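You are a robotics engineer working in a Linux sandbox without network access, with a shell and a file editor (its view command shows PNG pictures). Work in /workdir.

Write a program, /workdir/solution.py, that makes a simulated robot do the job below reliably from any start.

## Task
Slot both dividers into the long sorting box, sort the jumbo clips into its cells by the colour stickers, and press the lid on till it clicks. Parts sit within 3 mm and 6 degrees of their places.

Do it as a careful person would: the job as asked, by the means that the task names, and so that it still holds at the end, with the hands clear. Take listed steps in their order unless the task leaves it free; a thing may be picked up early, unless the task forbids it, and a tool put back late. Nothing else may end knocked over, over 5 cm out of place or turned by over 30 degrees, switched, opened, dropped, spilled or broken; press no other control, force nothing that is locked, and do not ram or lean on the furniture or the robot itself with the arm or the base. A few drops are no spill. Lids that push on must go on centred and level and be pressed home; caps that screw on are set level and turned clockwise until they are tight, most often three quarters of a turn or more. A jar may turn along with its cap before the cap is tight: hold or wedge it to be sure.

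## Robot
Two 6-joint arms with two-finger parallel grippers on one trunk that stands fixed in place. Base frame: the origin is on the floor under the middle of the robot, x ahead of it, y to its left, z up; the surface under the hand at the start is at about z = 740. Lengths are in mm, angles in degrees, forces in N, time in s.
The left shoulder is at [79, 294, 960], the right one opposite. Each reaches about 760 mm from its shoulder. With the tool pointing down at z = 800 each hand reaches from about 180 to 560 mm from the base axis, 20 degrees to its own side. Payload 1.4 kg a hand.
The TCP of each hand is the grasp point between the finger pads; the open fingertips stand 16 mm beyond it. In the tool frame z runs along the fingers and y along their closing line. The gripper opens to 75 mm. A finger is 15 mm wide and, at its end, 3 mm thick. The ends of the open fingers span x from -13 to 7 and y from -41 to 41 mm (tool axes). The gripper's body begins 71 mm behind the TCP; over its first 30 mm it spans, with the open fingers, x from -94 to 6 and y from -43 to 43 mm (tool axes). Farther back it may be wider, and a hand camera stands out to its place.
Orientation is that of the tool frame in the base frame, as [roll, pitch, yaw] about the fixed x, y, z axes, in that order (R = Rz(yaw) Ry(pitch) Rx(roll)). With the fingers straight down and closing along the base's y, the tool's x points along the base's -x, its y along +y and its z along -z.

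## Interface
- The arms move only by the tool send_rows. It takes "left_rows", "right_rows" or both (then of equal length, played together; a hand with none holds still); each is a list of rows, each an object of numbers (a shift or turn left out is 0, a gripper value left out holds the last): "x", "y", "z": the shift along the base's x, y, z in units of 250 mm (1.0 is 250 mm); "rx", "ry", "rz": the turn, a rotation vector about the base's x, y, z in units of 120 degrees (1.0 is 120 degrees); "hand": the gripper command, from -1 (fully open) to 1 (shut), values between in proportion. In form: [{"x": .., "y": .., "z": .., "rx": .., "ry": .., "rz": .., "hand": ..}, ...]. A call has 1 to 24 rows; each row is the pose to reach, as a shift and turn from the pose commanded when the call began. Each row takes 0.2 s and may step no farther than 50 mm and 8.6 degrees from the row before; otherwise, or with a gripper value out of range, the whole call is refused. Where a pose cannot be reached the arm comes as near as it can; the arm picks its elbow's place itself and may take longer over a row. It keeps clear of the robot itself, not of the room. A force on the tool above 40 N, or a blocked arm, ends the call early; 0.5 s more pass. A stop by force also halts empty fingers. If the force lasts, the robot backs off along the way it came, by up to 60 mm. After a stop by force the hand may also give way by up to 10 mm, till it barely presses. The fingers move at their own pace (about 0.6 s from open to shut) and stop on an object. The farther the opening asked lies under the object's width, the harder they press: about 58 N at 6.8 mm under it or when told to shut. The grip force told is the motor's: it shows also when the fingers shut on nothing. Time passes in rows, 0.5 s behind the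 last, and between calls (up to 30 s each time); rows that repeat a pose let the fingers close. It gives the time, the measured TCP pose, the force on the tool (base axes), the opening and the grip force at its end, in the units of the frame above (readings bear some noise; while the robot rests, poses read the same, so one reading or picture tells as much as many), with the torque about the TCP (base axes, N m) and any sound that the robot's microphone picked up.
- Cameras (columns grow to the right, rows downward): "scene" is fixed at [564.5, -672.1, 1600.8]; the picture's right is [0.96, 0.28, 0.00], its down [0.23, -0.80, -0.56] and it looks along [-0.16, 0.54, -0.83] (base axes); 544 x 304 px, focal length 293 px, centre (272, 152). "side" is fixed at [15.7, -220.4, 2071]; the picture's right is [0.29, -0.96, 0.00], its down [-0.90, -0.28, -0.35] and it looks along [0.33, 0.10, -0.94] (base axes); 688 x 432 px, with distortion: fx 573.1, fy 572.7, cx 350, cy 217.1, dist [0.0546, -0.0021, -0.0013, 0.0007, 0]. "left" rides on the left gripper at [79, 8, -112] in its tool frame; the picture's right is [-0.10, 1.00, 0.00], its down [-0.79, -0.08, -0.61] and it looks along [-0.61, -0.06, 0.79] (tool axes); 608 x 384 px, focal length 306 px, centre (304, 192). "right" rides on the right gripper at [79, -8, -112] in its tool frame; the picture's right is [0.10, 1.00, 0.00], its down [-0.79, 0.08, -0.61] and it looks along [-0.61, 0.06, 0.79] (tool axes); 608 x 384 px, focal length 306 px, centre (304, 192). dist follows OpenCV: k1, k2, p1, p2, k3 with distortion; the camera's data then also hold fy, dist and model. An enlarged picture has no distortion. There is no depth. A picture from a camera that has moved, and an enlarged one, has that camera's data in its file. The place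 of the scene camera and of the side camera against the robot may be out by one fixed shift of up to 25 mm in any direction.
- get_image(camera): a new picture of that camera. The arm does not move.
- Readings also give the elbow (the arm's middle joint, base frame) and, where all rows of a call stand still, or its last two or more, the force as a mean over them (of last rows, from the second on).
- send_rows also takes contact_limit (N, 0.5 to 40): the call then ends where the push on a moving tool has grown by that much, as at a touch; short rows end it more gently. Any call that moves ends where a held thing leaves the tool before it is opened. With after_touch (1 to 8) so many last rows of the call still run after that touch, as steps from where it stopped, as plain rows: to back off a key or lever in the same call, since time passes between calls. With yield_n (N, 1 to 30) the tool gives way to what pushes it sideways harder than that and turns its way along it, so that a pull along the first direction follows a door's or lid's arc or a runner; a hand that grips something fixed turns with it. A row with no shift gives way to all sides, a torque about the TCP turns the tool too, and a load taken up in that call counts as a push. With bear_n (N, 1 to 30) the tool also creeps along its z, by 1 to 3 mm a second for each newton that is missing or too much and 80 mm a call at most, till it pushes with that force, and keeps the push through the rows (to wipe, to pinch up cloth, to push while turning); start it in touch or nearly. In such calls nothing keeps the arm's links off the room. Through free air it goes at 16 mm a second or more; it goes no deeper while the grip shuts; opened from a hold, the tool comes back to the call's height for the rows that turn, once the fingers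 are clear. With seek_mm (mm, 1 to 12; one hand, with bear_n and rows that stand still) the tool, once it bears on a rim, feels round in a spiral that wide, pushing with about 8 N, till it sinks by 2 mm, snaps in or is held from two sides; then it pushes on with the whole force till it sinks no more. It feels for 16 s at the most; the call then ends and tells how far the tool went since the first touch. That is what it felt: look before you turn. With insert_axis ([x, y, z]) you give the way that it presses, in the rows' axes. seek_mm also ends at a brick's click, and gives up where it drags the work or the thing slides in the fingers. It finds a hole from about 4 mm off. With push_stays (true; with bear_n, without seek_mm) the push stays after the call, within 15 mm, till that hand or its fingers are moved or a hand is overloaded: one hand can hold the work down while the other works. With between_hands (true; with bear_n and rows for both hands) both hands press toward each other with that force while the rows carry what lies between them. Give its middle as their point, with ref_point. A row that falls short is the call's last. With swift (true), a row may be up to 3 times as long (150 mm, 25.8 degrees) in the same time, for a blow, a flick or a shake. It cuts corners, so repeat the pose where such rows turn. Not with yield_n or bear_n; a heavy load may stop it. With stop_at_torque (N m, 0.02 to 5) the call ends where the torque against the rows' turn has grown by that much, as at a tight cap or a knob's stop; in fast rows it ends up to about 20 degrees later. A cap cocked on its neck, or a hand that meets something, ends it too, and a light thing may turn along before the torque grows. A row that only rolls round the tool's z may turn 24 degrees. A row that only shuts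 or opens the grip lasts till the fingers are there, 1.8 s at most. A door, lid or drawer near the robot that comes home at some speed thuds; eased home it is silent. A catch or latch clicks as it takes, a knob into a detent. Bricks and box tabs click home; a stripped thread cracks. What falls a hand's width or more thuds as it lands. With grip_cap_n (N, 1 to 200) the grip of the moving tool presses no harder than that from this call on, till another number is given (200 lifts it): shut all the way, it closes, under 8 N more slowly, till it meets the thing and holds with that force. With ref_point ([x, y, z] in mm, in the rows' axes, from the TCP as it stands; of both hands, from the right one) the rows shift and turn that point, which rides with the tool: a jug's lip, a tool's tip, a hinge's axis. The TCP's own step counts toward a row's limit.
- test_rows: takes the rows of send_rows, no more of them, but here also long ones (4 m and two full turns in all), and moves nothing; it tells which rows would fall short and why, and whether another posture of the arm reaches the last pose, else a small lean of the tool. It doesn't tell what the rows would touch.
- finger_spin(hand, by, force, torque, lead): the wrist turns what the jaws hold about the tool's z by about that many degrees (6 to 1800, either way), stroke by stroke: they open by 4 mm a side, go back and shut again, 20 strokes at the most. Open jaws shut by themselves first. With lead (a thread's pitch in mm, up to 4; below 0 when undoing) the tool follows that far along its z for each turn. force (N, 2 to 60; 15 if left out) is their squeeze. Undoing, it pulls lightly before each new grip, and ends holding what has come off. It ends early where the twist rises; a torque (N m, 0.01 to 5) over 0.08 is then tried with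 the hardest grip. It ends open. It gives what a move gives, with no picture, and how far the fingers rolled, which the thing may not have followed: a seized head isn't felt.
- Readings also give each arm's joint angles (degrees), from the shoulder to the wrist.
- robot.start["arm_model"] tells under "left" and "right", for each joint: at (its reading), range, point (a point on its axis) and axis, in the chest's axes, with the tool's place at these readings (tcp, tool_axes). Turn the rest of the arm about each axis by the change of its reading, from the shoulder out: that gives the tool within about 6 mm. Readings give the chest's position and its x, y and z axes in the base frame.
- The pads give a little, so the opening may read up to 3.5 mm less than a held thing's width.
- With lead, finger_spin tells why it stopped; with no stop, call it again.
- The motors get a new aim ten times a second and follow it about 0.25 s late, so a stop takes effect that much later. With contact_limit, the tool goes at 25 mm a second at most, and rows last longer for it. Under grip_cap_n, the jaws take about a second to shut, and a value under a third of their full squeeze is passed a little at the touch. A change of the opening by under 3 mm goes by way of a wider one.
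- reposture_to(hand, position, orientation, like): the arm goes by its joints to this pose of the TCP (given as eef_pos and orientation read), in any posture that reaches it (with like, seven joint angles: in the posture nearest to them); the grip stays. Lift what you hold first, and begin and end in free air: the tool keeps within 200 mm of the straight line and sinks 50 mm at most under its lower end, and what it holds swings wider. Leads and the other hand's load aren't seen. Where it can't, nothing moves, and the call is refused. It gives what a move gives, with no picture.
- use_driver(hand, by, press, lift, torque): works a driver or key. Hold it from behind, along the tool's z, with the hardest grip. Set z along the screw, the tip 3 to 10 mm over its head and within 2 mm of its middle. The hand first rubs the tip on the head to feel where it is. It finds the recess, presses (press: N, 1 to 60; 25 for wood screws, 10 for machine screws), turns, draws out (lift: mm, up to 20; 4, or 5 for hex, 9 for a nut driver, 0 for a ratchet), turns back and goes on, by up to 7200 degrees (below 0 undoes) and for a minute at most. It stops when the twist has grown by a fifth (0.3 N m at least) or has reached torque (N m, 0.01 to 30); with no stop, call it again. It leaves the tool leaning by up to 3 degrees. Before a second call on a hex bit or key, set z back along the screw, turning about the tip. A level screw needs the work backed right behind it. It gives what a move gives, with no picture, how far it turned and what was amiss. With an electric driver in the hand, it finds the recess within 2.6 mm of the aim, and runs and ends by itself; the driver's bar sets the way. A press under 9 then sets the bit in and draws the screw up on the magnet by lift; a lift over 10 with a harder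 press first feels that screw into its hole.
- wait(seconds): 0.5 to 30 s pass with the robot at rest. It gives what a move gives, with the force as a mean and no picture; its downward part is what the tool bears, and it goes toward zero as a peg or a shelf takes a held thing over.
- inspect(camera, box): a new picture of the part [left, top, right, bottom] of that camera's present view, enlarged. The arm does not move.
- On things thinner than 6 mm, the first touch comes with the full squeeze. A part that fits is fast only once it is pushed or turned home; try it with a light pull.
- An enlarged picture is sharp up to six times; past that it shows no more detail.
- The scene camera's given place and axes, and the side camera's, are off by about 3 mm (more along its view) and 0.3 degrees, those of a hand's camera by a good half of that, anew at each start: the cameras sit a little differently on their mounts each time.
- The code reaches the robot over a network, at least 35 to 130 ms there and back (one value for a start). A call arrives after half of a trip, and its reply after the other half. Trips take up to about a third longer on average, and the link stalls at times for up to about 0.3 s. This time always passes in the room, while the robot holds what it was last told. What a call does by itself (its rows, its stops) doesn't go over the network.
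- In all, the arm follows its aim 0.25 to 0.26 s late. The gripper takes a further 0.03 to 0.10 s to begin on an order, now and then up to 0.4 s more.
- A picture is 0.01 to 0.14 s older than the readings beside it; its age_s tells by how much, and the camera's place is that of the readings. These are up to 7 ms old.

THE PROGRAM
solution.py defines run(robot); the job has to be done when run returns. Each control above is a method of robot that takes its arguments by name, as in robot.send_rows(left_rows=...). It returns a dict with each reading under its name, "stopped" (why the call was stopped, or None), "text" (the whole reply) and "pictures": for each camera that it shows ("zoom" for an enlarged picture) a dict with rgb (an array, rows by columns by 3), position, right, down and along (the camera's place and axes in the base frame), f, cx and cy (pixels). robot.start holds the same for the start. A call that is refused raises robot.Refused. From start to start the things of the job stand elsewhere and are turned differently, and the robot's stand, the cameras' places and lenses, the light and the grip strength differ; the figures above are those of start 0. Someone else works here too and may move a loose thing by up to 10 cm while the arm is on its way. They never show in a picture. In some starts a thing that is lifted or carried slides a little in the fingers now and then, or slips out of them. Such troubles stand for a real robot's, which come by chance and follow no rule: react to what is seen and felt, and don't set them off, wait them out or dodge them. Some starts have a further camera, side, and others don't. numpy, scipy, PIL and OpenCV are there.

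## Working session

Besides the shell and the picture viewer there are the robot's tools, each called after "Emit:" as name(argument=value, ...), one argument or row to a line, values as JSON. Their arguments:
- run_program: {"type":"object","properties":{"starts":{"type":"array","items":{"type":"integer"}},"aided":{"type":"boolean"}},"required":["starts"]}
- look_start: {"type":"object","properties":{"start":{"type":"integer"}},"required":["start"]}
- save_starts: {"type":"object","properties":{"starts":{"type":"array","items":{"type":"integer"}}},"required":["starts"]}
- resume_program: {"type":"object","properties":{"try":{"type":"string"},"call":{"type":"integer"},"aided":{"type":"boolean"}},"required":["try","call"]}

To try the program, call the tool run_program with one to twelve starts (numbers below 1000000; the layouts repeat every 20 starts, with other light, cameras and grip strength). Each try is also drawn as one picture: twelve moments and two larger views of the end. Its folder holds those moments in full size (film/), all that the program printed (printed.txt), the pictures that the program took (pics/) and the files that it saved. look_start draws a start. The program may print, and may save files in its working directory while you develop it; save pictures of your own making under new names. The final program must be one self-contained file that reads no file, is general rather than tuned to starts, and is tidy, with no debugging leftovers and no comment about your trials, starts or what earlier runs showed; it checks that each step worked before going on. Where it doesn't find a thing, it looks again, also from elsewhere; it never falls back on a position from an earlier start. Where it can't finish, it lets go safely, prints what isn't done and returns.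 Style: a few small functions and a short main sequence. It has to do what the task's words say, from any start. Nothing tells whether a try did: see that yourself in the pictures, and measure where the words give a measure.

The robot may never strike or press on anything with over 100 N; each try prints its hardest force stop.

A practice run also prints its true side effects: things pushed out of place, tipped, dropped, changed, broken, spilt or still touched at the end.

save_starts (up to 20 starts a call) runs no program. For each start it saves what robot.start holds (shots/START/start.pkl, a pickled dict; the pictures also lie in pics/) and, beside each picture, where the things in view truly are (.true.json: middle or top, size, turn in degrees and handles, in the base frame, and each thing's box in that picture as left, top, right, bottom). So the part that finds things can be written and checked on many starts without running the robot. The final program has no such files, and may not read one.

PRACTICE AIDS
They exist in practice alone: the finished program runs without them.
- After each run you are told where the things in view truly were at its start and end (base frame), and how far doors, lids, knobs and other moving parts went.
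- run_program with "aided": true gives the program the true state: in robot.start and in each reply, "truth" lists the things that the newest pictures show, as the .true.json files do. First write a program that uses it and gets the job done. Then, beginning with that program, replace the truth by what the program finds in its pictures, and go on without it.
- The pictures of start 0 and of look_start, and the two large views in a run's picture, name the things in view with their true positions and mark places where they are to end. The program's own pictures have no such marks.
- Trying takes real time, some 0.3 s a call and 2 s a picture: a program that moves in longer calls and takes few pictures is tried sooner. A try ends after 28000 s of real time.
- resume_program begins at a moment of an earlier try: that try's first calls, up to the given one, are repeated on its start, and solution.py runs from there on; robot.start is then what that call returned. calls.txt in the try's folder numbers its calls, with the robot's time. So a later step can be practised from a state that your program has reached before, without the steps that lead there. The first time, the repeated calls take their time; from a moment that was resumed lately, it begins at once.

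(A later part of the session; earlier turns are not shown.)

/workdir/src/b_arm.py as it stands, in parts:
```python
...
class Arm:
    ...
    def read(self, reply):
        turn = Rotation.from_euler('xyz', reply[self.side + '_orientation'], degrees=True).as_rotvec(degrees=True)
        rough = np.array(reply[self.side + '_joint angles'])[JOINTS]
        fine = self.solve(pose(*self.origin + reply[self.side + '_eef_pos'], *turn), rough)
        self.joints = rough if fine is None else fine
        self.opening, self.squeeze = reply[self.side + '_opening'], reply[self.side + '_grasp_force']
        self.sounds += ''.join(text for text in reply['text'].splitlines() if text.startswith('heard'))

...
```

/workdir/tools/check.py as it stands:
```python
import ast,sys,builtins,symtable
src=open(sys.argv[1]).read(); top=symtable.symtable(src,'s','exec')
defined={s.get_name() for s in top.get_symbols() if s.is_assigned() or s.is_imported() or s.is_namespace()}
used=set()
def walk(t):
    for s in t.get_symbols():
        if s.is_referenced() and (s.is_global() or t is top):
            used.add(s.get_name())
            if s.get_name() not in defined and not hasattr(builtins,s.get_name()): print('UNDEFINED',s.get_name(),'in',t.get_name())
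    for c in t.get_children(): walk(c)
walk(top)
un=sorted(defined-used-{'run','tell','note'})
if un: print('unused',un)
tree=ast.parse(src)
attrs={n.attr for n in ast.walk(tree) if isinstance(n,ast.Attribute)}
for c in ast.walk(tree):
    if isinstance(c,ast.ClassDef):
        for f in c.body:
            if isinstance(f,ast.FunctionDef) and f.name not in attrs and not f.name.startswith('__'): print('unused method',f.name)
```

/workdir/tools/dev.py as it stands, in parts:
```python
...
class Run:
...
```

```bash
cd /workdir && cat src/f_steps.py; cat tools/harness.py tools/build.sh
```

```text
# ---------------------------------------------------------------- taking and letting go


Load = namedtuple('Load', 'taken least most')        # where the hand took a thing, and the openings that hold it


def holding(arm):
    return arm.load is not None and arm.load.least < arm.opening < arm.load.most and arm.squeeze > 2


def check_hold(arm):
    if not holding(arm):
        raise Trouble(f'the {arm.side} hand has no hold')


def lower(arm, drop, step=3):
    """Lowers the hand; gives how far short it has stopped."""
    goal = arm.tool[2, 3] - drop
    arm.slide((0, 0, -drop), step=step)
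    return arm.tool[2, 3] - goal


def grasp(arm, least, most, force):
    """Grips the thing between the fingers, whose width is in this range."""
    arm.load = Load(arm.tool, least, most)
    arm.grip(least - 1.7, grip_cap_n=force)
    for _ in range(6):
        if arm.squeeze < 5 and arm.opening > least:
            arm.grip(None)
    dbg('took', arm.opening, arm.squeeze)
    check_hold(arm)


def release(arm, *openings):
    for opening in openings:
        arm.grip(opening)
    arm.load = None
    rise(arm)


def let_go(arm):
    """Frees the hand; what it still holds is put down where it was taken."""
    with suppress(Trouble):
        if holding(arm):
            travel(arm, pose(z=10) @ arm.load.taken)
            lower(arm, line_up(arm, lambda: arm.load.taken, 10, [(0, 0, TIP)], 1.5))
        if arm.load:
            release(arm, arm.opening + 6)
    with suppress(Trouble):
        rise(arm)


def persist(bench, step, *arguments, between=rise, tries=3):
    """Tries a step till it works."""
    for _ in range(tries - 1):
        try:
            return step(bench, *arguments)
        except Trouble as trouble:
            dbg('TROUBLE', step.__name__, trouble)
            between(bench.arm)
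    return step(bench, *arguments)


# ---------------------------------------------------------------- dividers

SLOTS = [pose(x, z=18) for x in (-29.95, 29.95)]    # the tops of the seated dividers, in the box's frame
DIVIDER_HOLDS = [pose(z=-6) @ stance(lean) for lean in (0, 10, -10, 20, -20, 30, -30)]
DIVIDER_FEET = np.array([(0, -23.5, -18), (0, 23.5, -18)])


def pick_divider(bench, slot):
    """Takes a divider out of the block by its ends; gives the hold.

    If the other divider is out of reach, the block is first drawn along by this one."""
    block = bench.find(BLOCK)
    stands = [pose(x, z=10) for x in (-25, 25) if reach(bench.arms, [block @ pose(x)], DIVIDER_HOLDS)]
    arm, hold = plan(bench.arms, [bench.box @ slot] + [block @ stand for stand in stands], DIVIDER_HOLDS)
    bench.use(arm)
    for stand in stands[::-1 if slot is SLOTS[1] else 1]:
        travel(arm, pose(z=12) @ raised(facing(arm, block @ stand, hold)[1] @ hold), 66)
        block = bench.track(BLOCK)
        share, divider = refine(arm.view, STANDING, facing(arm, block @ stand, hold)[1], (1, 2, 1, 1, 3, 1))
        dbg('standing', share)
        if share > .62:
            break
    else:
        raise Trouble('no divider stands in the block')

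    def wanted():
        nonlocal divider
        divider = see(arm, STANDING, level(divider, TABLE + 24), 5, (3, 3, 2, .5, 2, 2))
        return level(divider, divider[2, 3]) @ hold

    lower(arm, line_up(arm, wanted, 12, [(0, -24, TIP), (0, 24, TIP)], 1.5, 60))
    grasp(arm, 44.2, 48.5, 20)
    if len(stands) == 1 and slot is SLOTS[0]:
        arm.move(pose(*1.6 * (divider - block)[:2, 3]) @ arm.tool, step=3)
    rise(arm)
    return hold


def insert_divider(bench, slot, hold):
    """Lowers the held divider between the ribs, trying again where it lands beside them or on the rim."""
    check_hold(arm := bench.arm)
    slot, held = bench.over_box(slot, hold), inv(hold)
    for _ in range(4):
        check_hold(arm)
        held = inv(arm.tool) @ see(arm, DIVIDER, arm.tool @ held, 7, (3, 1, 3, 3, 8, 3))
        drop = line_up(arm, lambda: bench.track(BOX, 5) @ slot @ inv(held), 21.5, carry(held, DIVIDER_FEET), .55)
        lower(arm, drop - 9.3, 1.5)
        seat = bench.track(BOX, 5) @ slot
        feet = carry(inv(seat) @ see(arm, DIVIDER, arm.tool @ held, 4, (2, .2, .2, .3, 8, 1), .3), DIVIDER_FEET)
        dbg('FEET', (feet - DIVIDER_FEET).ravel())
        if abs(feet[:, 0]).max() < 2 and feet[:, 2].max() < -6:
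            return release(arm, 54)
        arm.move(pose(z=22) @ arm.tool, step=8)
    raise Trouble('the divider does not go between the ribs')


def seat_divider(bench, slot, hold):
    """Sees that the divider is down in its slot, and pushes it there if it is not."""
    arm, slot = bench.arm, bench.over_box(slot, hold)
    seat = bench.box @ slot
    share, foot = refine(arm.look(around(seat @ pose(z=-5), 40, 70)), FOOT, seat, (1, .01, .01, .01, .01, 1))
    dbg('SEATED', share, apart(foot, seat), twist(inv(seat) @ foot))
    if share < .6 or apart(foot, seat) > 1.5:
        lower(arm, 6 + line_up(arm, lambda: bench.track(BOX) @ slot @ pose(z=6) @ hold, 18, [(0, 0, TIP)], 2, 24))
        rise(arm)
        arm.grip(60)
        raise Trouble('the divider does not sit in its slot')


def slot_divider(bench, slot):
    def fetch(bench):
        hold = pick_divider(bench, slot)
        persist(bench, insert_divider, slot, hold)
        return hold

    persist(bench, seat_divider, slot, persist(bench, fetch, between=let_go, tries=4))


# ---------------------------------------------------------------- clips

CLIPS_TO_A_CELL = 2
MAT_HOLDS = [pose(z=2) @ stance(lean) for lean in (0, 10, 20)]
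MAT_SHIFT = 40
Clip = namedtuple('Clip', 'at cell')
Route = namedtuple('Route', 'arm hold drop place')  # the holds for taking and letting go; where it is passed on, if so


def on_table(at):
    return at[2, 3] < TABLE + 4


def within(at, thing, length, width):
    return (abs((inv(thing) @ at)[:2, 3]) < (length / 2, width / 2)).all()


def mouth(cell):
    """Where a clip is let go, in the box's frame: with the fingertips about level with the rim."""
    return pose(*CELLS[cell], RIM + 5)


def clip_hold(at, lean, side=0):
    """A hold by a clip's sides; on the mat the fingers' lowest corner goes into the groove under its middle."""
    return pose(0 if on_table(at) else 4.5, z=-4 - abs(side) / 10) @ stance(lean, side)


def cell_of(bench, arm, at):
    """The cell whose sticker is nearest in tint to the clip that the arm has just seen, glints and shade apart."""
    ground, stickers = arm.view.colour(at, disc(0, 0, 1)), bench.stickers[arm]
    colours = max((arm.view.colours(at @ flip, CLIP_FACE) for flip in FLIPS), key=lambda c: abs(c - ground).sum())
    colours = colours[colours.max(1) >= np.percentile(colours.max(1), 15)]
    purity = np.ptp(colours, axis=1) / (colours.max(1) + 10)
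    own = tint(np.median(colours[purity >= np.percentile(purity, 70)], 0), stickers[WHITE])
    dbg('tint', np.sort([norm(tint(sticker, stickers[WHITE]) - own) for sticker in stickers])[:2])
    return int(np.argmin([norm(tint(sticker, stickers[WHITE]) - own) for sticker in stickers]))


def find_clips(bench):
    """Surveys the table for clips outside the box, with an enlarged look at each."""
    bench.find(BOX)
    clips = []
    for spot, view in bench.survey():
        plane, tried = level(spot, TABLE + 8), []
        hints = [hint for look in CLIP_LOOKS for hint in search(view, look, plane, 130, range(0, 360, 5), 12)]
        for score, at in sorted(hints, key=first, reverse=True):
            known = any(apart(at, other) < 25 for other in tried + [clip.at for clip in clips])
            if score > .58 and len(tried) < 4 and not known and not within(at, bench.box, 180, 52):
                try:
                    at = see(bench.arm, CLIP, at, 12, ANY_HEIGHT, .75)
                    clips.append(Clip(level(at, TABLE + 10), cell_of(bench, bench.arm, at)))
                    dbg('hint', score, clips[-1].cell, at[:2, 3])
                except Trouble:
                    tried.append(at)
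    return sorted(clips, key=lambda clip: norm(clip.at[:2, 3] - bench.arm.points[0, :2]))


def route(bench, clip):
    """The best way for a clip to its cell, else to a freed place on the mat that is nearer, else None."""
    arms = sorted(bench.arms, key=lambda arm: arm is not bench.arm)
    leans = (0, 7, -7, 14, 22, 30) if on_table(clip.at) else (20, 14, 28, 7, 35)
    for place in [None] + sorted(bench.freed, key=lambda at: apart(at, pose(350))):
        goal = bench.box @ mouth(clip.cell) if place is None else place
        for side, lean, arm in product((0, -8, 8), leans, arms):
            hold = clip_hold(clip.at, lean, side)
            drop = clip_hold(clip.at, min(lean, 28)) if place is None else hold
            if reach([arm], [clip.at], [hold]) and reach([arm], [goal], [drop]):
                return Route(arm, hold, drop, place)
    return None


def take_mat(bench, clips):
    """Pinches the two middle ribs of the mat that these clips lie on; gives its pose."""
    bench.places['mat'] = pose(*np.mean(bench.freed, 0)[:3, 3])
    mat = bench.find(MAT)
    if not all(within(clip.at, mat, 230, 180) for clip in clips):
        raise Trouble('a clip lies out of reach')
    arm, hold = plan([bench.arm], [mat], MAT_HOLDS)
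    bench.places['mat'] = facing(arm, mat, hold)[1]
    travel(arm, raised(bench.places['mat'] @ hold), 38)
    lower(arm, line_up(arm, lambda: bench.track(MAT, 14) @ hold, 12, [(0, 0, TIP)], 2.5))
    mat = bench.track(MAT)
    grasp(arm, 20, 26, 20)
    return mat


def draw_mat(bench, clips):
    """Draws the mat a little way along its ribs, so that these clips come within reach."""
    before = now = persist(bench, take_mat, clips, between=let_go)
    arm, way = bench.arm, -np.sign((inv(before) @ clips[0].at)[0, 3]) * before[:3, 0]
    with suppress(Trouble):
        for _ in range(4):
            if apart(now, before) < MAT_SHIFT - 3:
                arm.slide(way * (MAT_SHIFT - apart(now, before)), step=3)
                bench.places['mat'] = now = arm.tool @ inv(arm.load.taken) @ before
                now = bench.track(MAT)
    arm.load, bench.freed = None, [pose(*(now - before)[:2, 3]) @ place for place in bench.freed]
    dbg('DRAWN', apart(now, before))
    arm.move(arm.tool, opening=33)
    rise(arm)


def pick_clip(arm, at, hold):
    """Picks a clip up; one that rolls onto its edge between the fingers is held by its faces."""
    def wanted():
        nonlocal at
        at = see(arm, CLIP, level(at, at[2, 3]), 7, FLAT, .68)
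        return at @ hold

    at = facing(arm, at, hold)[1]
    travel(arm, pose(z=22) @ at @ hold, 30.5)
    short = lower(arm, line_up(arm, wanted, 12, [(0, 0, TIP)], 1.5, 18.5))
    dbg('short', short)
    grasp(arm, .3, 12.5, 15)
    rise(arm)


def drop_clip(bench, cell, hold, drop):
    """Lets the held clip go in the mouth of its cell, and narrows the fingers so that they leave it freely."""
    check_hold(arm := bench.arm)
    seat = bench.over_box(mouth(cell), drop)
    with suppress(Trouble):
        held = inv(arm.tool) @ see(arm, CLIP, arm.tool @ inv(hold), 7, (4, .4, 1, 4, 6, 1), .8)
        seat = seat @ pose(-(drop @ held)[0, 3])
    lower(arm, line_up(arm, lambda: bench.track(BOX) @ seat @ drop, 6, [(0, 0, TIP)], 1.5))
    check_hold(arm)
    release(arm, 15.5, 12)


def pass_clip(arm, place, hold):
    """Lays the held clip down for the other arm, and tips it over if it stands on its edge."""
    check_hold(arm)
    place, on_edge = facing(arm, place, hold)[1], arm.opening < 5
    travel(arm, pose(z=15) @ place @ hold)
    lower(arm, line_up(arm, lambda: place @ hold, 11, [(0, 0, TIP)], 2))
    if on_edge:
        arm.grip(30)
        arm.move(place @ pose(z=10) @ hold, place @ pose(0, 20, 10) @ hold, step=4)
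    release(arm, arm.opening + 7)


def perched(bench, cell):
    """The clip, if it has not sunk into this cell but lies on the box."""
    bench.arm.grip(50)
    rim = bench.track(BOX) @ pose(*CELLS[cell], RIM)
    share, at = match(bench.arm.look(around(rim, 85, 50)), CLIP, rim, 12, (4, 4, 6, 8, 8, 5), 30)
    dbg('perched', share, at[2, 3] - FLOOR); note('cell', rim, cell)
    return Clip(at, cell) if share > .8 and at[2, 3] > FLOOR + 14 else None


def move_clip(bench, clip):
    """Takes a clip to its cell or passes it on; gives where it lies if it is not yet sorted."""
    if not (way := route(bench, clip)):
        raise Trouble('a clip lies out of reach')
    arm, hold, drop, place = way
    bench.use(arm)
    travel(arm, raised(facing(arm, clip.at, hold)[1] @ hold), 60)
    try:
        at = see(arm, CLIP, clip.at, 22, ANY_HEIGHT, .68)
    except Trouble:
        at = see(arm, CLIP, clip.at, 40, ANY_HEIGHT, .75)
    seen = Clip(level(at, at[2, 3]), cell_of(bench, arm, at))
    dbg('CLIP', seen.cell, clip.cell, arm.side, twist(hold @ DOWN)[3:5], at[:3, 3])
    if seen.cell != clip.cell or on_table(at) != on_table(clip.at):
        return seen
    pick_clip(arm, seen.at, hold)
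    if place is not None:
        pass_clip(arm, pose(*(at - clip.at)[:3, 3]) @ place, hold)
        return Clip(place, seen.cell)
    try:
        persist(bench, drop_clip, seen.cell, hold, drop)
    finally:
        if not holding(arm) and apart(arm.tool @ inv(drop), bench.box @ mouth(seen.cell)) < 30:
            bench.sorted.append(seen.cell)
    if not on_table(at) and not within(at, bench.box, 180, 52):
        bench.freed.append(clip.at)
    return perched(bench, seen.cell)


def sort_clips(bench):
    """Sorts clips, the nearest first, till each cell has had its own and a survey shows no more."""
    for _ in range(7):
        clips = find_clips(bench)
        if not clips and all(bench.sorted.count(cell) >= CLIPS_TO_A_CELL for cell in range(len(CELLS))):
            return
        if clips and bench.freed and 'mat' not in bench.places and not any(route(bench, clip) for clip in clips):
            draw_mat(bench, clips)
            continue
        for clip in clips:
            try:
                for _ in range(5):
                    clip = clip and move_clip(bench, clip)
            except Trouble as trouble:
                dbg('TROUBLE', trouble)
                let_go(bench.arm)
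    raise Trouble('not every clip could be found and picked up')


# ---------------------------------------------------------------- lid

LID_HOLDS = [pose(-32, z=-5) @ stance(lean) for lean in (14, 7, 22, 0, 30, -10)]
LID_ENDS = np.array([(-92, 0, -9), (92, 0, -9)])
LID_SLACK = (5, 2, 3, 2, 3, 2)
ON_RIM = pose(z=RIM + 9)                            # the lid with its lower edge level with the box's rim


def lid_is_on(bench, depth):
    """Looks if the lid is in line with the box, with both ends at least this far down over the rim."""
    seat = bench.track(STICKERS, 14) @ ON_RIM
    view = bench.arm.look(around(seat, 205, 75))
    share, lid = max((match(view, LID_ON_BOX, seat @ pose(z=z), 5, (2, 2, 3, 2, 2, 1)) for z in (-7, -2)), key=first)
    bench.places['lid'] = lid
    misses = carry(inv(seat) @ lid, LID_ENDS) - LID_ENDS
    dbg('LID', share, misses.ravel()); tell(bench.arm)
    return share > .6 and (abs(misses[:, :2]) < (6, 1.5)).all() and misses[:, 2].max() < -depth


def pick_lid(bench):
    """Takes the lid by its sides, from the box if it lies askew there; gives the hold."""
    lid = bench.places.pop('lid', None)
    if lid is None or apart(lid, bench.box) > 40:
        lid = bench.find(LID)
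    arm, hold = plan(bench.arms, [lid, bench.box @ ON_RIM], LID_HOLDS)
    bench.use(arm)

    def wanted():
        nonlocal lid
        lid = see(arm, LID, lid, 10, FLAT, .5)
        return lid @ hold

    lid = facing(arm, lid, hold)[1]
    travel(arm, raised(lid @ hold), 75)
    lower(arm, line_up(arm, wanted, 12, [(0, 0, TIP)], 1.3, 68))
    grasp(arm, 52.2, 56.5, 20)
    rise(arm)
    return hold


def set_lid(bench, hold):
    """Sees beside the box how the lid sits in the hand, and lowers it over the rim."""
    check_hold(arm := bench.arm)
    seat = facing(arm, bench.box @ ON_RIM, hold)[1]
    travel(arm, max((raised(seat @ pose(y=y) @ hold) for y in (-75, 75)), key=arm.room))
    held = inv(arm.tool) @ see(arm, LID, arm.tool @ inv(hold), 8, LID_SLACK)
    seat = bench.over_box(ON_RIM, hold, STICKERS)
    drop = line_up(arm, lambda: bench.track(STICKERS, 5) @ seat @ inv(held), 6, carry(held, LID_ENDS), .6)
    lower(arm, drop + 7, 1.5)
    if not lid_is_on(bench, 3):
        raise Trouble('the lid does not go over the rim')
    release(arm, 65)


def press_lid(bench, hold):
    """Presses on the middle of the lid, harder and harder, till it clicks."""
    arm, tips = bench.arm, pose(32, z=-1) @ hold
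    seat = bench.over_box(ON_RIM, tips, STICKERS)
    lower(arm, 24 + line_up(arm, lambda: bench.track(STICKERS) @ seat @ pose(5) @ tips, 10, [(0, 0, TIP)], 3, 36))
    for _ in range(6):
        lower(arm, 7)
        if clicked(bench):
            break
    lower(arm, 4)
    rise(arm)
    travel(arm, raised(bench.box @ seat @ hold), 75)


def clicked(bench):
    return any(sound in arm.sounds for arm in bench.arms for sound in ('snap', 'click'))


def close_lid(bench):
    def put_on(bench):
        hold = pick_lid(bench)
        persist(bench, set_lid, hold, tries=6)
        if not (lid_is_on(bench, 4.5) or clicked(bench)):
            raise Trouble('the lid lies askew')
        return hold

    def press(bench, hold):
        press_lid(bench, hold)
        if not (clicked(bench) and lid_is_on(bench, 5)):
            raise Trouble('the lid has not clicked home')

    for arm in bench.arms:
        arm.sounds = ''
    persist(bench, press, persist(bench, put_on, between=let_go, tries=4))


# ---------------------------------------------------------------- the job


def get_ready(bench):
    for arm in bench.arms:
        arm.find_fingers()
    persist(bench, Bench.calibrate)


def run(robot):
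    bench = Bench(robot)
    steps = [('finding the box', get_ready), ('first divider', slot_divider, SLOTS[0]),
             ('second divider', slot_divider, SLOTS[1]), ('clips', sort_clips), ('lid', close_lid)]
    for done, (_, step, *arguments) in enumerate(steps):
        try:
            step(bench, *arguments)
        except Trouble as trouble:
            let_go(bench.arm)
            print(f'Not done: {", ".join(map(first, steps[done:]))} ({trouble}).')
            break
    else:
        print('The dividers are in, the clips are sorted and the lid has clicked on.')
    with suppress(Trouble):
        bench.use(None)


# ======== dev harness ========
import pickle as _pk, traceback as _tb, sys as _sys
np.set_printoptions(precision=2, suppress=True, linewidth=200)
_LOG, _FITS, _OUT, _VIEWS, _NOTES = [], [], [], {}, []
def dbg(*a): _OUT.append('[%d] ' % (len(_LOG) - 1) + ' '.join(('%.2f' % x) if isinstance(x, (float, np.floating)) else str(x) for x in a))
def note(*a): _NOTES.append((len(_LOG) - 1, *a))
def _slim(r): return {**r, 'pictures': {k: {a: b for a, b in p.items() if a != 'rgb'} for k, p in r['pictures'].items()}}
class _Rec:
    def __init__(s, robot):
        s.r = robot; s.start = robot.start; s.Refused = robot.Refused; _LOG.append(('start', {}, _slim(robot.start))); s.last = robot.start
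    def __getattr__(s, n):
        f = getattr(s.r, n)
        def g(**k):
            r = f(**k); _LOG.append((n, k, _slim(r))); s.last = r
            for p in r['pictures'].values(): p['call'] = len(_LOG) - 1
            if r['stopped']: dbg('STOPPED', r['stopped'])
            for l in r['text'].split('\n'):
                if 'sound' in l or 'heard' in l or 'click' in l: dbg('SOUND', l)
            return r
        return g
_init = View.__init__
def _vinit(s, picture, *a): _init(s, picture, *a); s.call = picture.get('call', 0); _VIEWS[s.call] = a
View.__init__ = _vinit
_fit = fit
_fe = find_edges
_LAST = [0]
def find_edges(v, s, o, *a): _LAST[0] = o; return _fe(v, s, o, *a)
def fit(view, shape, *a, **k):
    m, hits = _fit(view, shape, *a, **k); outline = _LAST[0]
    _FITS.append((view.call, shape.name, view.project(carry(m, outline[:, 0])).astype(np.float32), hits.astype(np.float16), m, view.camera))
    return m, hits
_run = run
def run(robot):
    try: _run(_Rec(robot))
    except Exception: dbg(_tb.format_exc()); print('CRASH', _tb.format_exc()[-200:])
    finally:
        _pk.dump((_LOG, _FITS, _VIEWS, _NOTES), open('log.pkl', 'wb')); open('dbg.txt', 'w').write('\n'.join(_OUT) + '\n')
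def tell(arm):
    r = arm.robot.last
    if r.get('truth'):
        T = r['truth']['things'] if isinstance(r['truth'], dict) else r['truth']
        dbg('TRUE', [(t['name'][-7:], t['centre'], t['yaw'], t['tilt'], t.get('foot_top_z')) for t in T if 'long' in t['name']])
cd /workdir; cat src/*.py tools/harness.py > solution.py; python tools/check.py solution.py
```

```bash
cd /workdir && python tools/judge.py 020; ls runs | tail -12; cat tools/dev.py; cat tools/show.py; cat tools/judge.py
```

```text
== 020_start161 [615]  flips 0 n 2
    [174] insert_divider divider does not go between ribs<FEET [ 1.2 -0.07 17.29 1.26 -0.07 17.4 ]
    [574] clip is not where it was<see clip 0.65 [ 
== 020_start162 [565]  flips 1 n 4
    [154] a clip lies out of reach<hint 0.93 1 [245.77 38.05]
    [229] a clip lies out of reach<perched 0.45 22.67
    [549] press :  2 (right hand): force on tool passed its limit at 41 N <SOUND heard: snap
    [557] press :  3 (right hand): force on tool passed its limit at 44 N <miss [0.83 0.56 3.42]
== 020_start164 [493]  flips 0 n 0
== 020_start165 [463]  flips 0 n 0
== 020_start166 [812]  flips 1 n 14
    [398] a clip lies out of reach<perched 0.46 23.08
    [567] set_lid lid does not go over rim<LID 0.93 [-1.45 0.19 -1.28 -1.45 0.59 -1.11]
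    [582] set_lid lid does not go over rim<LID 0.91 [-0.95 -0.07 -1.52 -0.95 0.07 -0.91
    [599] set_lid lid does not go over rim<LID 0.95 [-1.39 0.72 -1.39 -1.39 0.59 -0.9 ]
    [612] set_lid lid does not go over rim<LID 0.82 [-1.72 0.13 -1.33 -1.72 0.54 -1.5 ]
    [625] set_lid lid does not go over rim<LID 0.92 [-0.77 0.24 -1.57 -0.78 -0.08 -0.71
    [652] put_on lid does not go over rim<LID 0.89 [-0.82 0.43 -1.46 -0.82 0.62 -0.93]
    [671] put_on right hand has no hold<took 51.10 4.40
== 020_start169 [520]  flips 1 n 1
    [487] set_lid lid does not go over rim<LID 0.76 [ 0.42 -0.45 -0.72 0.26 -0.56 -8.39
== 020_start171 [561]  flips 0 n 1
    [532] set_lid lid does not go over rim<LID 0.86 [-0.13 1.69 -0.67 -0.13 1.61 -2.34]
== 020_start175 [553]  flips 1 n 0
== 020_start178 [491]  flips 0 n 0
== 020_start179 [489]  flips 2 n 0
019_start155
019_start156
020_start161
020_start162
020_start164
020_start165
020_start166
020_start169
020_start171
020_start175
020_start178
020_start179
dbg=note=lambda *a:None
import glob,json,pickle,sys,os
for _f in sorted(glob.glob('/workdir/src/*.py')): exec(open(_f).read())
sys.path.insert(0,'/workdir/tools'); from mont import mont
np.set_printoptions(precision=2, suppress=True, linewidth=200)
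def load(run,call):
    f=glob.glob(f'/workdir/runs/{run}/pics/{call:03d}_*.png')[0]; j=json.load(open(f[:-4]+'.json')); j['rgb']=cv2.imread(f)[:,:,::-1]; return j
def cam(j):
    m=np.eye(4); m[:3,:3]=Rotation.from_matrix(np.transpose([j[k] for k in('right','down','along')])).as_matrix(); m[:3,3]=j['position']; return m
def draw(view,items,k=2):
    im=cv2.resize(np.nan_to_num(view.rgb,nan=60).astype(np.uint8)[:,:,::-1],None,fx=k,fy=k,interpolation=cv2.INTER_CUBIC)
    for sh,m,hits in items:
        outline=sh.outline((inv(m)@view.camera)[:3,3])
        for p,h in zip(view.project(carry(m,outline[:,0])),hits if hits is not None else np.ones(len(outline))):
            if abs(p).max()<5000: cv2.circle(im,tuple((((p+.5)*k-.5)*8).round().astype(int).tolist()),10,(0,255,0) if h==1 else (0,0,255) if h==0 else (255,0,255),-1,cv2.LINE_AA,3)
    return im
class Fake:
    def __init__(s,n=0): s.start=pickle.load(open(f'/workdir/shots/{n}/start.pkl','rb'))
class Run:
    def __init__(s,name):
        s.name=name.rstrip('/').split('/')[-1]; s.log,s.fits,s.views,s.notes=pickle.load(open(f'/workdir/runs/{s.name}/log.pkl','rb'))
        s.num=dict(zip([i for i,l in enumerate(s.log) if i and l[2]['pictures']],sorted({int(os.path.basename(f).split('_')[0]) for f in glob.glob(f'/workdir/runs/{s.name}/pics/*.png')}-{0})))
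    def view(s,call):
        v=View(load(s.name,s.num[call]),*s.views[call]); v.call=call; return v
def runs(prefix): return [Run(f) for f in sorted(glob.glob(f'/workdir/runs/{prefix}*'),key=lambda f:(f.split('_')[0],int(f.split('start')[1]))) if os.path.exists(f+'/log.pkl')]
def truth(n):
    T={}
    for f in sorted(glob.glob(f'/workdir/shots/{n%20}/pics/*.true.json')):
        for t in json.load(open(f))['things']: T[t['name'],tuple(t['centre'])]=t
    return list(T.values())
exec(open('/workdir/tools/dev.py').read())
def shot(r,c,over=True):
    im=load(r.name,r.num[c])['rgb'][:,:,::-1].copy()
    best={}
    for f in r.fits:
        if f[0]==c and over:
            k=(f[1],tuple((f[4][:2,3]/25).round())); 
            if k not in best or support(f[3].astype(float))>=support(best[k][3].astype(float)): best[k]=f
    for f in best.values():
        for p,h in zip(f[2],f[3]):
            if abs(p).max()<5000: cv2.circle(im,tuple((p*8).round().astype(int).tolist()),5,(0,255,0) if h==1 else (0,0,255) if h==0 else (255,0,255),-1,cv2.LINE_AA,3)
    return im
if __name__=='__main__':
    ims=[];L=[];over=True
    for a in sys.argv[2:]:
        if 'start' in a: r=Run(a); continue
        if a=='raw': over=not over; continue
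        for c in ([max(c for c in r.num if c<=int(a))] if '-' not in a else [c for c in r.num if int(a.split('-')[0])<=c<=int(a.split('-')[1])]):
            ims.append(shot(r,c,over)); L.append(f'{r.name} {c}')
    cols=int(sys.argv[1]); mont(ims,'/workdir/tmp/a.png',cols,size={4:(480,303),5:(384,243),6:(320,202)}.get(cols,(608,384)),labels=L)
"""python tools/judge.py PREFIX: troubles of each run."""
import re,glob,sys,os
for f in sorted(glob.glob(f'/workdir/runs/{sys.argv[1]}*/dbg.txt')):
    d=open(f).read().split('\n'); out=[]; prev=''
    for l in d:
        if 'TROUBLE' in l or 'Error' in l: out.append(re.sub(r'; the commanded.*|stopped in row|the \w+ arm was stopped|TROUBLE |the ','',l)[:70]+'<'+re.sub(' +',' ',prev[prev.find(']')+2:])[:16 if ' see ' in prev else 44])
        if 'STOPPED' not in l and 'TRUE' not in l and 'TROUBLE' not in l: prev=l
    print('==',f.split('/')[-2],d[-2][:6],'flips',sum('took 0.' in l and 'took 0.0' not in l or 'took 1.' in l for l in d),'n',len(out)); n=int(sys.argv[2]) if len(sys.argv)>2 else 8
    for o in out[:n]: print('   ',o)
```

```bash
cd /workdir && grep -v "see box\|see clip" runs/020_start161/dbg.txt | tail -60 | cut -c1-170
```

```text
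[421] miss [-0.25 -0.71  9.88]
[422] short 5.07
[423] took 9.90 23.40
[430] miss [-1.36  1.5  10.13]
[432] miss [0.46 0.09 5.25]
[439] perched 0.49 22.09
[441] tint [0.   1.06]
[441] CLIP 1 1 right [ -7.84 -27.95] [527.51  53.22 751.28]
[445] miss [ 4.25 -1.26  6.52]
[447] miss [-0.74 -1.31 14.22]
[448] short 4.69
[449] took 10.10 23.90
[456] miss [0.99 2.5  7.62]
[458] miss [-0.57 -0.43  6.61]
[465] perched 0.47 22.51
[467] tint [0.02 0.73]
[467] CLIP 4 4 right [ -7.84 -27.95] [583.55 -24.35 750.48]
[471] miss [ 1.95 -0.37  7.91]
[473] miss [ 0.19  2.26 14.49]
[475] miss [ 0.8  -0.41 12.  ]
[476] short 5.28
[477] took 10.30 23.10
[484] miss [-1.46  1.94  8.08]
[486] miss [0.54 0.03 6.91]
[493] perched 0.49 21.36
[498] tint [0.14 0.95]
[498] CLIP 0 0 left [  7.92 -19.97] [569.22  55.18 749.63]
[502] miss [1.99 1.38 9.79]
[504] miss [1.   3.41 7.42]
[506] miss [-0.66 -1.97 15.09]
[508] miss [ 1.08  2.57 11.64]
[510] miss [-1.26 -0.67 11.97]
[511] short 7.78
[512] took 10.20 22.60
[515] miss [1.14 0.67 7.85]
[523] tint [0.11 0.9 ]
[523] CLIP 0 0 right [  0. -20.] [391.08  48.03 751.43]
[527] miss [ 0.73  0.79 12.66]
[528] short 5.15
[529] took 9.90 20.90
[536] miss [ 0.97 -0.14  3.24]
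[543] perched 0.46 19.66
[545] find box 0.77 [ 502.13 -249.57  739.95    0.34    0.23   33.28]
[560] tint [0.02 0.72]
[560] hint 0.58 3 [ 561.35 -229.05]
[568] tint [0.02 0.73]
[568] CLIP 3 3 right [  0. -20.] [ 565.06 -227.94  743.1 ]
[570] tint [0.01 0.73]
[570] CLIP 3 3 right [ 0. -7.] [ 564.97 -225.45  740.63]
[574] TROUBLE the clip is not where it was
[577] find box 0.34 [ 541.96 -219.92  725.53    2.55    5.14   98.91]
[579] find box 0.36 [ 601.11 -154.18  719.65   -2.04    0.66   21.34]
[581] find box 0.33 [ 491.27 -179.41  723.18   -1.37   -1.07    6.3 ]
[583] find box 0.36 [ 441.37 -130.7   725.22   -3.6    -0.33   37.46]
[585] find box 0.28 [ 526.63 -166.82  719.5    -1.16    1.31  -82.66]
[587] find box 0.33 [ 540.91 -125.18  722.07    1.11   -3.95  -44.12]
[609] find box 0.30 [ 402.15 -283.15  727.07    2.94   -1.45   -2.61]
[611] find box 0.29 [ 389.93 -270.21  739.24   -1.81    1.94   23.54]
[613] find box 0.32 [254.85 -94.21 740.08   4.22   3.28  42.09]
[615] find box 0.28 [216.91  17.18 743.88  -2.05  -2.56  70.15]
```

```bash
cd /workdir && cat > tools/hist.py <<'E'
"""python tools/hist.py RUN NAMEPART [thr]: when a thing moved (aided runs)."""
exec(open('/workdir/tools/dev.py').read())
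r=Run(sys.argv[1]); thr=float(sys.argv[3]) if len(sys.argv)>3 else 1; last=None
for i,(c,a,rep) in enumerate(r.log):
    T=rep.get('truth')
    if not T: continue
    T=T['things'] if isinstance(T,dict) else T
    cur=[(t['centre'],t['yaw'],t['tilt']) for t in T if sys.argv[2] in t['name']]
    if not cur: continue
    if last is None or any(min(norm(np.subtract(x[0],y[0])) for y in last)>thr for x in cur):
        print(i,cur); last=cur+[y for y in (last or []) if min(norm(np.subtract(x[0],y[0])) for x in cur)>20][:3]
E
python tools/hist.py 020_start161 "sorting box" 1.5| tail -20; python tools/hist.py 020_start166 divider 1.5 | tail -20
```

```text
598 [([330.0, -146.0, 968.0], 4.0, 12)]
600 [([357.0, -259.0, 963.0], -19.0, 11)]
602 [([357.0, -380.0, 965.0], -42.0, 12)]
604 [([213.0, -369.0, 961.0], -56.0, 11)]
606 [([186.0, -258.0, 961.0], -20.0, 11)]
608 [([305.0, -277.0, 902.0], -2.0, 2)]
610 [([295.0, -280.0, 903.0], 24.0, 10)]
612 [([182.0, -158.0, 906.0], 43.0, 2)]
614 [([177.0, -169.0, 903.0], 68.0, 11)]
616 [([170.0, 3.0, 965.0], 67.0, 17)]
618 [([253.0, -23.0, 980.0], 52.0, 25)]
620 [([287.0, -72.0, 966.0], 41.0, 16)]
622 [([198.0, -40.0, 954.0], 58.0, 2)]
624 [([184.0, -166.0, 954.0], 40.0, 1)]
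626 [([329.0, -154.0, 957.0], 25.0, 7)]
628 [([348.0, -266.0, 954.0], 2.0, 1)]
630 [([344.0, -386.0, 958.0], -21.0, 5)]
632 [([201.0, -373.0, 954.0], -36.0, 1)]
634 [([212.0, -264.0, 959.0], 4.0, 2)]
637 [([160.0, -432.0, 930.0], -30.0, 11)]
66 [([437.0, -327.0, 755.0], -113.0, 0), ([538.0, -160.0, 790.0], -136.0, 1)]
70 [([437.0, -327.0, 755.0], -113.0, 0), ([535.0, -166.0, 777.0], -137.0, 2)]
72 [([437.0, -327.0, 755.0], -113.0, 0), ([537.0, -163.0, 778.0], -137.0, 2)]
76 [([437.0, -327.0, 755.0], -113.0, 0), ([535.0, -163.0, 776.0], -137.0, 2)]
78 [([437.0, -327.0, 755.0], -113.0, 0), ([536.0, -162.0, 766.0], -137.0, 2)]
81 [([437.0, -327.0, 755.0], -113.0, 0), ([536.0, -162.0, 761.0], -57.0, 90)]
97 [([437.0, -327.0, 786.0], -113.0, 0), ([536.0, -162.0, 761.0], -57.0, 90)]
98 [([494.0, -197.0, 786.0], -137.0, 1), ([536.0, -162.0, 761.0], -57.0, 90)]
102 [([496.0, -199.0, 773.0], -138.0, 1), ([536.0, -162.0, 761.0], -57.0, 90)]
104 [([494.0, -198.0, 769.0], -138.0, 1), ([536.0, -162.0, 761.0], -51.0, 90)]
106 [([495.0, -198.0, 760.0], -138.0, 1), ([536.0, -161.0, 761.0], -48.0, 90)]
109 [([493.0, -197.0, 752.0], -137.0, 3), ([532.0, -157.0, 762.0], 132.0, 90)]
170 [([492.0, -196.0, 751.0], -137.0, 0), ([533.0, -157.0, 761.0], -47.0, 90)]
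196 [([492.0, -196.0, 751.0], -137.0, 0), ([532.0, -159.0, 760.0], -136.0, 4)]
274 [([491.0, -196.0, 751.0], -137.0, 0), ([530.0, -158.0, 760.0], -136.0, 4)]
295 [([492.0, -195.0, 751.0], -137.0, 0), ([532.0, -158.0, 759.0], -135.0, 10)]
298 [([490.0, -195.0, 751.0], -137.0, 0), ([531.0, -157.0, 760.0], -136.0, 4)]
395 [([488.0, -194.0, 751.0], -137.0, 0), ([529.0, -156.0, 760.0], -136.0, 4)]
671 [([487.0, -192.0, 751.0], -137.0, 0), ([528.0, -155.0, 760.0], -137.0, 3)]
812 [([487.0, -192.0, 751.0], -137.0, 0), ([526.0, -155.0, 760.0], -141.0, 3)]
```

```bash
cd /workdir; sed -n '/^\[5[5-9]\]/,/^\[110\]/p' runs/020_start166/dbg.txt | cut -c1-150 | head -60; rm -f tmp/a.png; python tools/show.py 3 020_start166 66 78 79 81 82 109 
```

```text
[55] find block 0.77 [ 423.71 -354.77  753.09    0.54    0.39   66.31]
[57] see block 0.82 [-0.78 -0.6   0.45  0.66  0.07 -0.65] 754.45
[57] standing 0.98
[58] see standing divider 0.99 [ 0.21  0.07  0.52  0.57 -2.77 -0.24] 764.52
[60] see standing divider 1.00 [ 1.99 -0.36  0.8   0.33 -2.94 -0.11] 764.80
[60] miss [ 3.2  -1.39 10.01  3.14 -1.39 10.24]
[62] see standing divider 0.98 [-0.19  0.05  0.46  0.48 -2.15  0.19] 764.46
[62] miss [-0.92  0.12 12.96 -1.2   0.13 12.84]
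[64] took 46.60 16.40
[67] see box 0.88 [ 0.14 -1.98  1.78 -0.57 -0.33 -0.06] 743.08
[68] see divider 0.85 [ 5.22  1.54 -1.44  1.06  1.9   0.89] 795.30
[69] see box 0.85 [ 0.54 -0.23  2.33 -0.58 -0.46 -0.01] 743.63
[71] see box 0.76 [-1.3  -0.55  2.17 -0.45 -0.54  0.13] 743.47
[71] miss [ 1.99  2.06 21.77  1.85  2.06 21.76]
[73] see box 0.79 [ 0.49 -0.12  2.05 -0.52 -0.52  0.04] 743.35
[73] miss [-1.53  0.44 22.4  -1.63  0.44 22.26]
[75] see box 0.79 [-0.09 -0.03  2.04 -0.48 -0.54 -0.12] 743.34
[75] miss [-1.02  0.18 22.68 -0.7   0.18 22.57]
[77] see box 0.78 [-0.17 -0.02  2.2  -0.47 -0.57  0.01] 743.50
[77] miss [-0.08 -0.63 20.77 -0.04 -0.63 20.91]
[79] see box 0.81 [-0.1   0.73  2.12 -0.45 -0.47 -0.13] 743.42
[80] see divider 0.89 [-0.05 -0.08  0.07  0.07  0.09  0.15] 771.81
[80] FEET [ 0.78  1.04 10.57  0.53  1.04 10.7 ]
[84] see box 0.97 [ 0.02 -1.13  1.99 -0.84 -0.22  0.21] 743.29
[85] SEATED 0.95 0.40 [-0.4  -0.   -0.    0.    0.   -0.13]
[87] find block 0.86 [ 423.44 -356.9   753.34    0.57    0.28   66.09]
[89] see block 0.93 [1.72 0.43 2.44 0.65 0.71 0.02] 756.44
[89] standing 0.97
[90] see standing divider 1.00 [ 0.08  0.06  1.94  0.37 -1.25 -0.19] 765.94
[92] see standing divider 1.00 [ 0.1   0.38  1.06  0.43 -1.08  0.1 ] 765.06
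[92] miss [ 1.08 -1.1  11.3   0.96 -1.1  11.47]
[94] see standing divider 0.99 [ 0.38 -0.38  1.37  0.27 -1.14 -0.05] 765.37
[94] miss [ 0.4  -0.65 10.94  0.57 -0.65 11.03]
[96] took 46.50 16.60
[99] see box 0.73 [ 1.56  2.08  2.05 -0.67 -0.36 -0.25] 743.35
[100] see divider 0.81 [-1.1  -0.42  2.37  0.87 -1.05  0.17] 799.20
[101] see box 0.72 [ 0.02 -0.06  1.97 -0.69 -0.39  0.01] 743.27
[103] see box 0.73 [-0.68 -0.06  2.27 -0.5  -0.28  0.12] 743.57
[103] miss [-0.86  1.16 24.14 -0.88  1.16 24.02]
[105] see box 0.73 [ 0.18  0.11  2.11 -0.45 -0.22 -0.16] 743.41
[105] miss [ 0.2  -0.48 20.35  0.23 -0.47 20.68]
[107] see box 0.81 [-1.33 -0.48  2.23 -0.38 -0.32 -0.04] 743.53
[108] see divider 0.91 [ 0.01  0.08 -0.02 -0.    0.04 -0.01] 772.61
[108] FEET [-0.71  0.16 10.71 -0.76  0.15 11.1 ]
[112] see box 0.90 [ 1.1  -1.    3.03 -0.68 -0.08 -0.25] 744.33
[113] SEATED 0.95 0.18 [ 0.18  0.    0.   -0.   -0.    0.26]
[115] find box 0.89 [ 511.91 -182.68  742.68   -0.49   -0.12 -138.95]
[120] see clip 0.32 [12.01 -8.74  2.29  0.08  0.15 -7.07] 750.29
[121] see clip 0.34 [-6.5  -1.28  0.93  0.08  0.06 -4.2 ] 748.93
[124] see clip 0.99 [-1.48  0.04 -1.79 -0.82  1.03  3.35] 746.21
[124] tint [0.14 0.9 ]
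[124] hint 0.99 2 [466.17  90.47]
[125] see clip 1.00 [ 1.59 -2.65 -3.24  0.93 -0.69  0.89] 744.76
[125] tint [0.02 0.76]
[125] hint 0.97 3 [500.03  -0.41]
[126] see clip 0.99 [-0.3  -0.04 -0.82 -0.12  0.3   4.23] 747.18
[126] tint [0.09 0.93]
[126] hint 0.96 2 [546.07  -5.71]
[127] see clip 0.99 [-2.69  0.4  -3.08 -0.59  1.02  4.97] 744.92
[127] tint [0.04 0.74]
```

View /workdir/tmp/a.png

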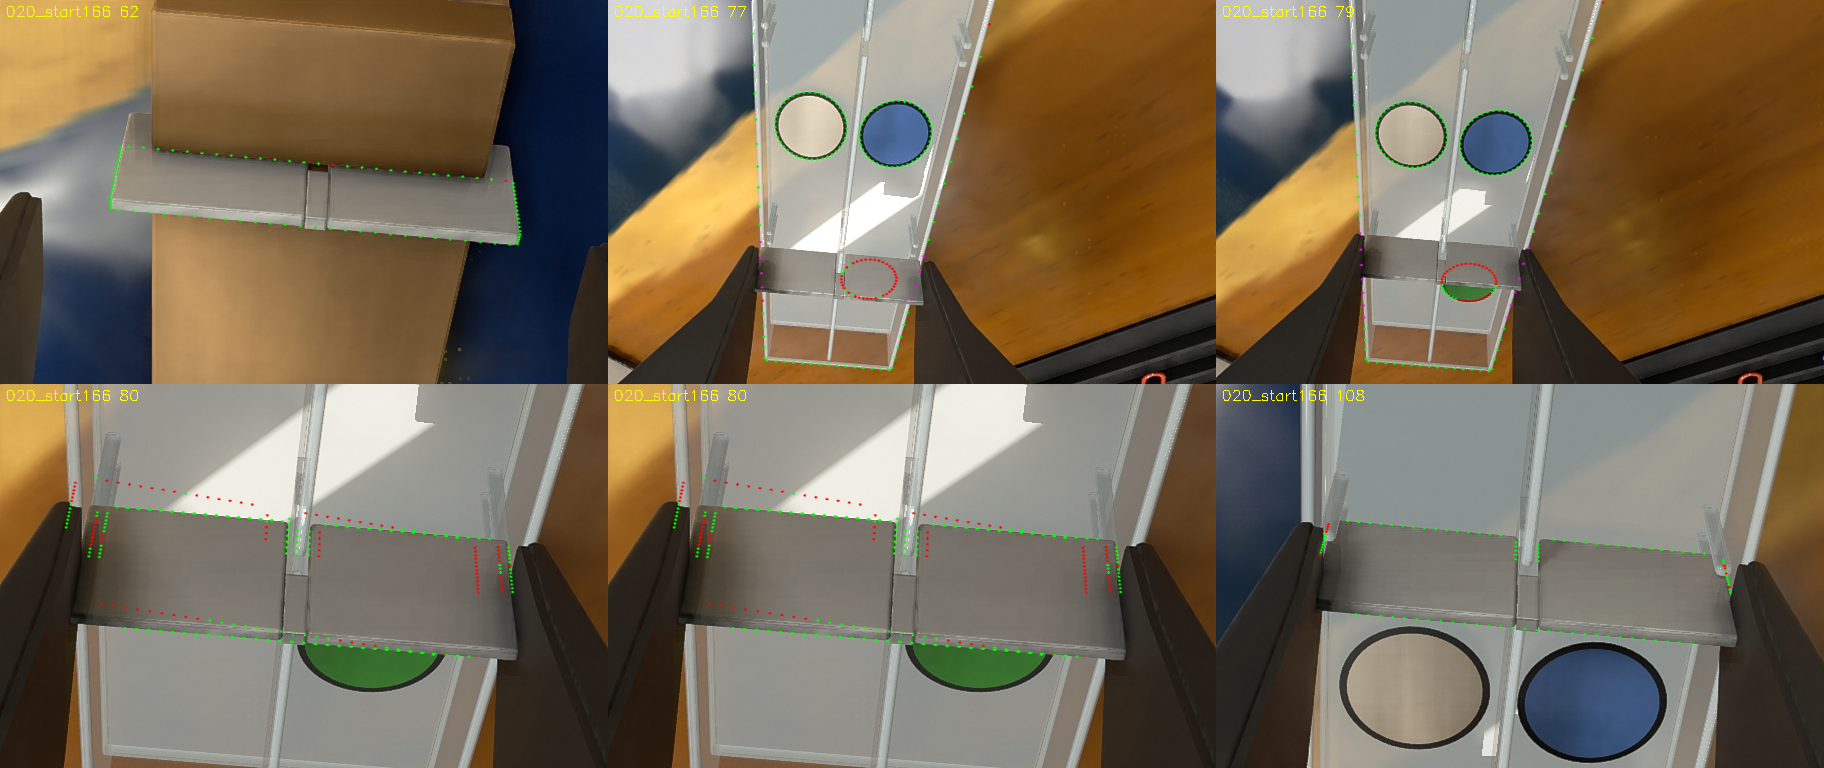

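```bash
cd /workdir && rm -f tmp/a.png; python tools/show.py 3 020_start166 84 85 raw 85 112 115 274; python - <<'E'
exec(open('tools/dev.py').read())
r=Run('020_start166')
for i in range(76,86):
    c,a,rep=r.log[i]; T=rep.get('truth'); T=T['things'] if isinstance(T,dict) else T
    print(i,c,rep.get('right_eef_pos'),rep.get('right_opening'),rep.get('right_wrist_force'),[{k:v for k,v in t.items() if k not in('name','box','picture')} for t in T or [] if 'divider' in t['name'] and t['centre'][0]>500][:1])
E
```

```text
76 send_rows [532.2, -165.0, 789.5] 46.6 [-1.6, -0.8, 1.7] [{'centre': [535.0, -163.0, 776.0], 'size': [2.0, 47.0, 18.0], 'yaw': -137.0, 'tilt': 2, 'foot_top_z': [767.0, 785.0]}]
77 inspect None None None [{'centre': [535.0, -163.0, 776.0], 'size': [2.0, 47.0, 18.0], 'yaw': -137.0, 'tilt': 2, 'foot_top_z': [767.0, 785.0]}]
78 send_rows [532.9, -164.8, 779.2] 46.6 [0.2, -0.3, 0.1] [{'centre': [536.0, -162.0, 766.0], 'size': [2.0, 47.0, 18.0], 'yaw': -137.0, 'tilt': 2, 'foot_top_z': [757.0, 775.0]}]
79 inspect None None None [{'centre': [536.0, -162.0, 766.0], 'size': [2.0, 47.0, 18.0], 'yaw': -137.0, 'tilt': 2, 'foot_top_z': [757.0, 775.0]}]
80 inspect None None None [{'centre': [536.0, -162.0, 766.0], 'size': [2.0, 47.0, 18.0], 'yaw': -137.0, 'tilt': 2, 'foot_top_z': [757.0, 775.0]}]
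81 send_rows [533.0, -164.7, 778.7] 54.5 [-0.8, 0.3, 2.0] [{'centre': [536.0, -162.0, 761.0], 'size': [2.0, 47.0, 18.0], 'yaw': -57.0, 'tilt': 90, 'foot_top_z': [759.0, 762.0]}]
82 send_rows [531.3, -165.5, 799.5] 54.5 [-0.8, -0.4, -1.0] [{'centre': [536.0, -162.0, 761.0], 'size': [2.0, 47.0, 18.0], 'yaw': -57.0, 'tilt': 90, 'foot_top_z': [759.0, 762.0]}]
83 send_rows [537.3, -161.7, 804.3] 54.5 [-6.1, -2.9, 0.0] [{'centre': [536.0, -162.0, 761.0], 'size': [2.0, 47.0, 18.0], 'yaw': -57.0, 'tilt': 90, 'foot_top_z': [759.0, 762.0]}]
84 inspect None None None [{'centre': [536.0, -162.0, 761.0], 'size': [2.0, 47.0, 18.0], 'yaw': -57.0, 'tilt': 90, 'foot_top_z': [759.0, 762.0]}]
85 inspect None None None [{'centre': [536.0, -162.0, 761.0], 'size': [2.0, 47.0, 18.0], 'yaw': -57.0, 'tilt': 90, 'foot_top_z': [759.0, 762.0]}]
```

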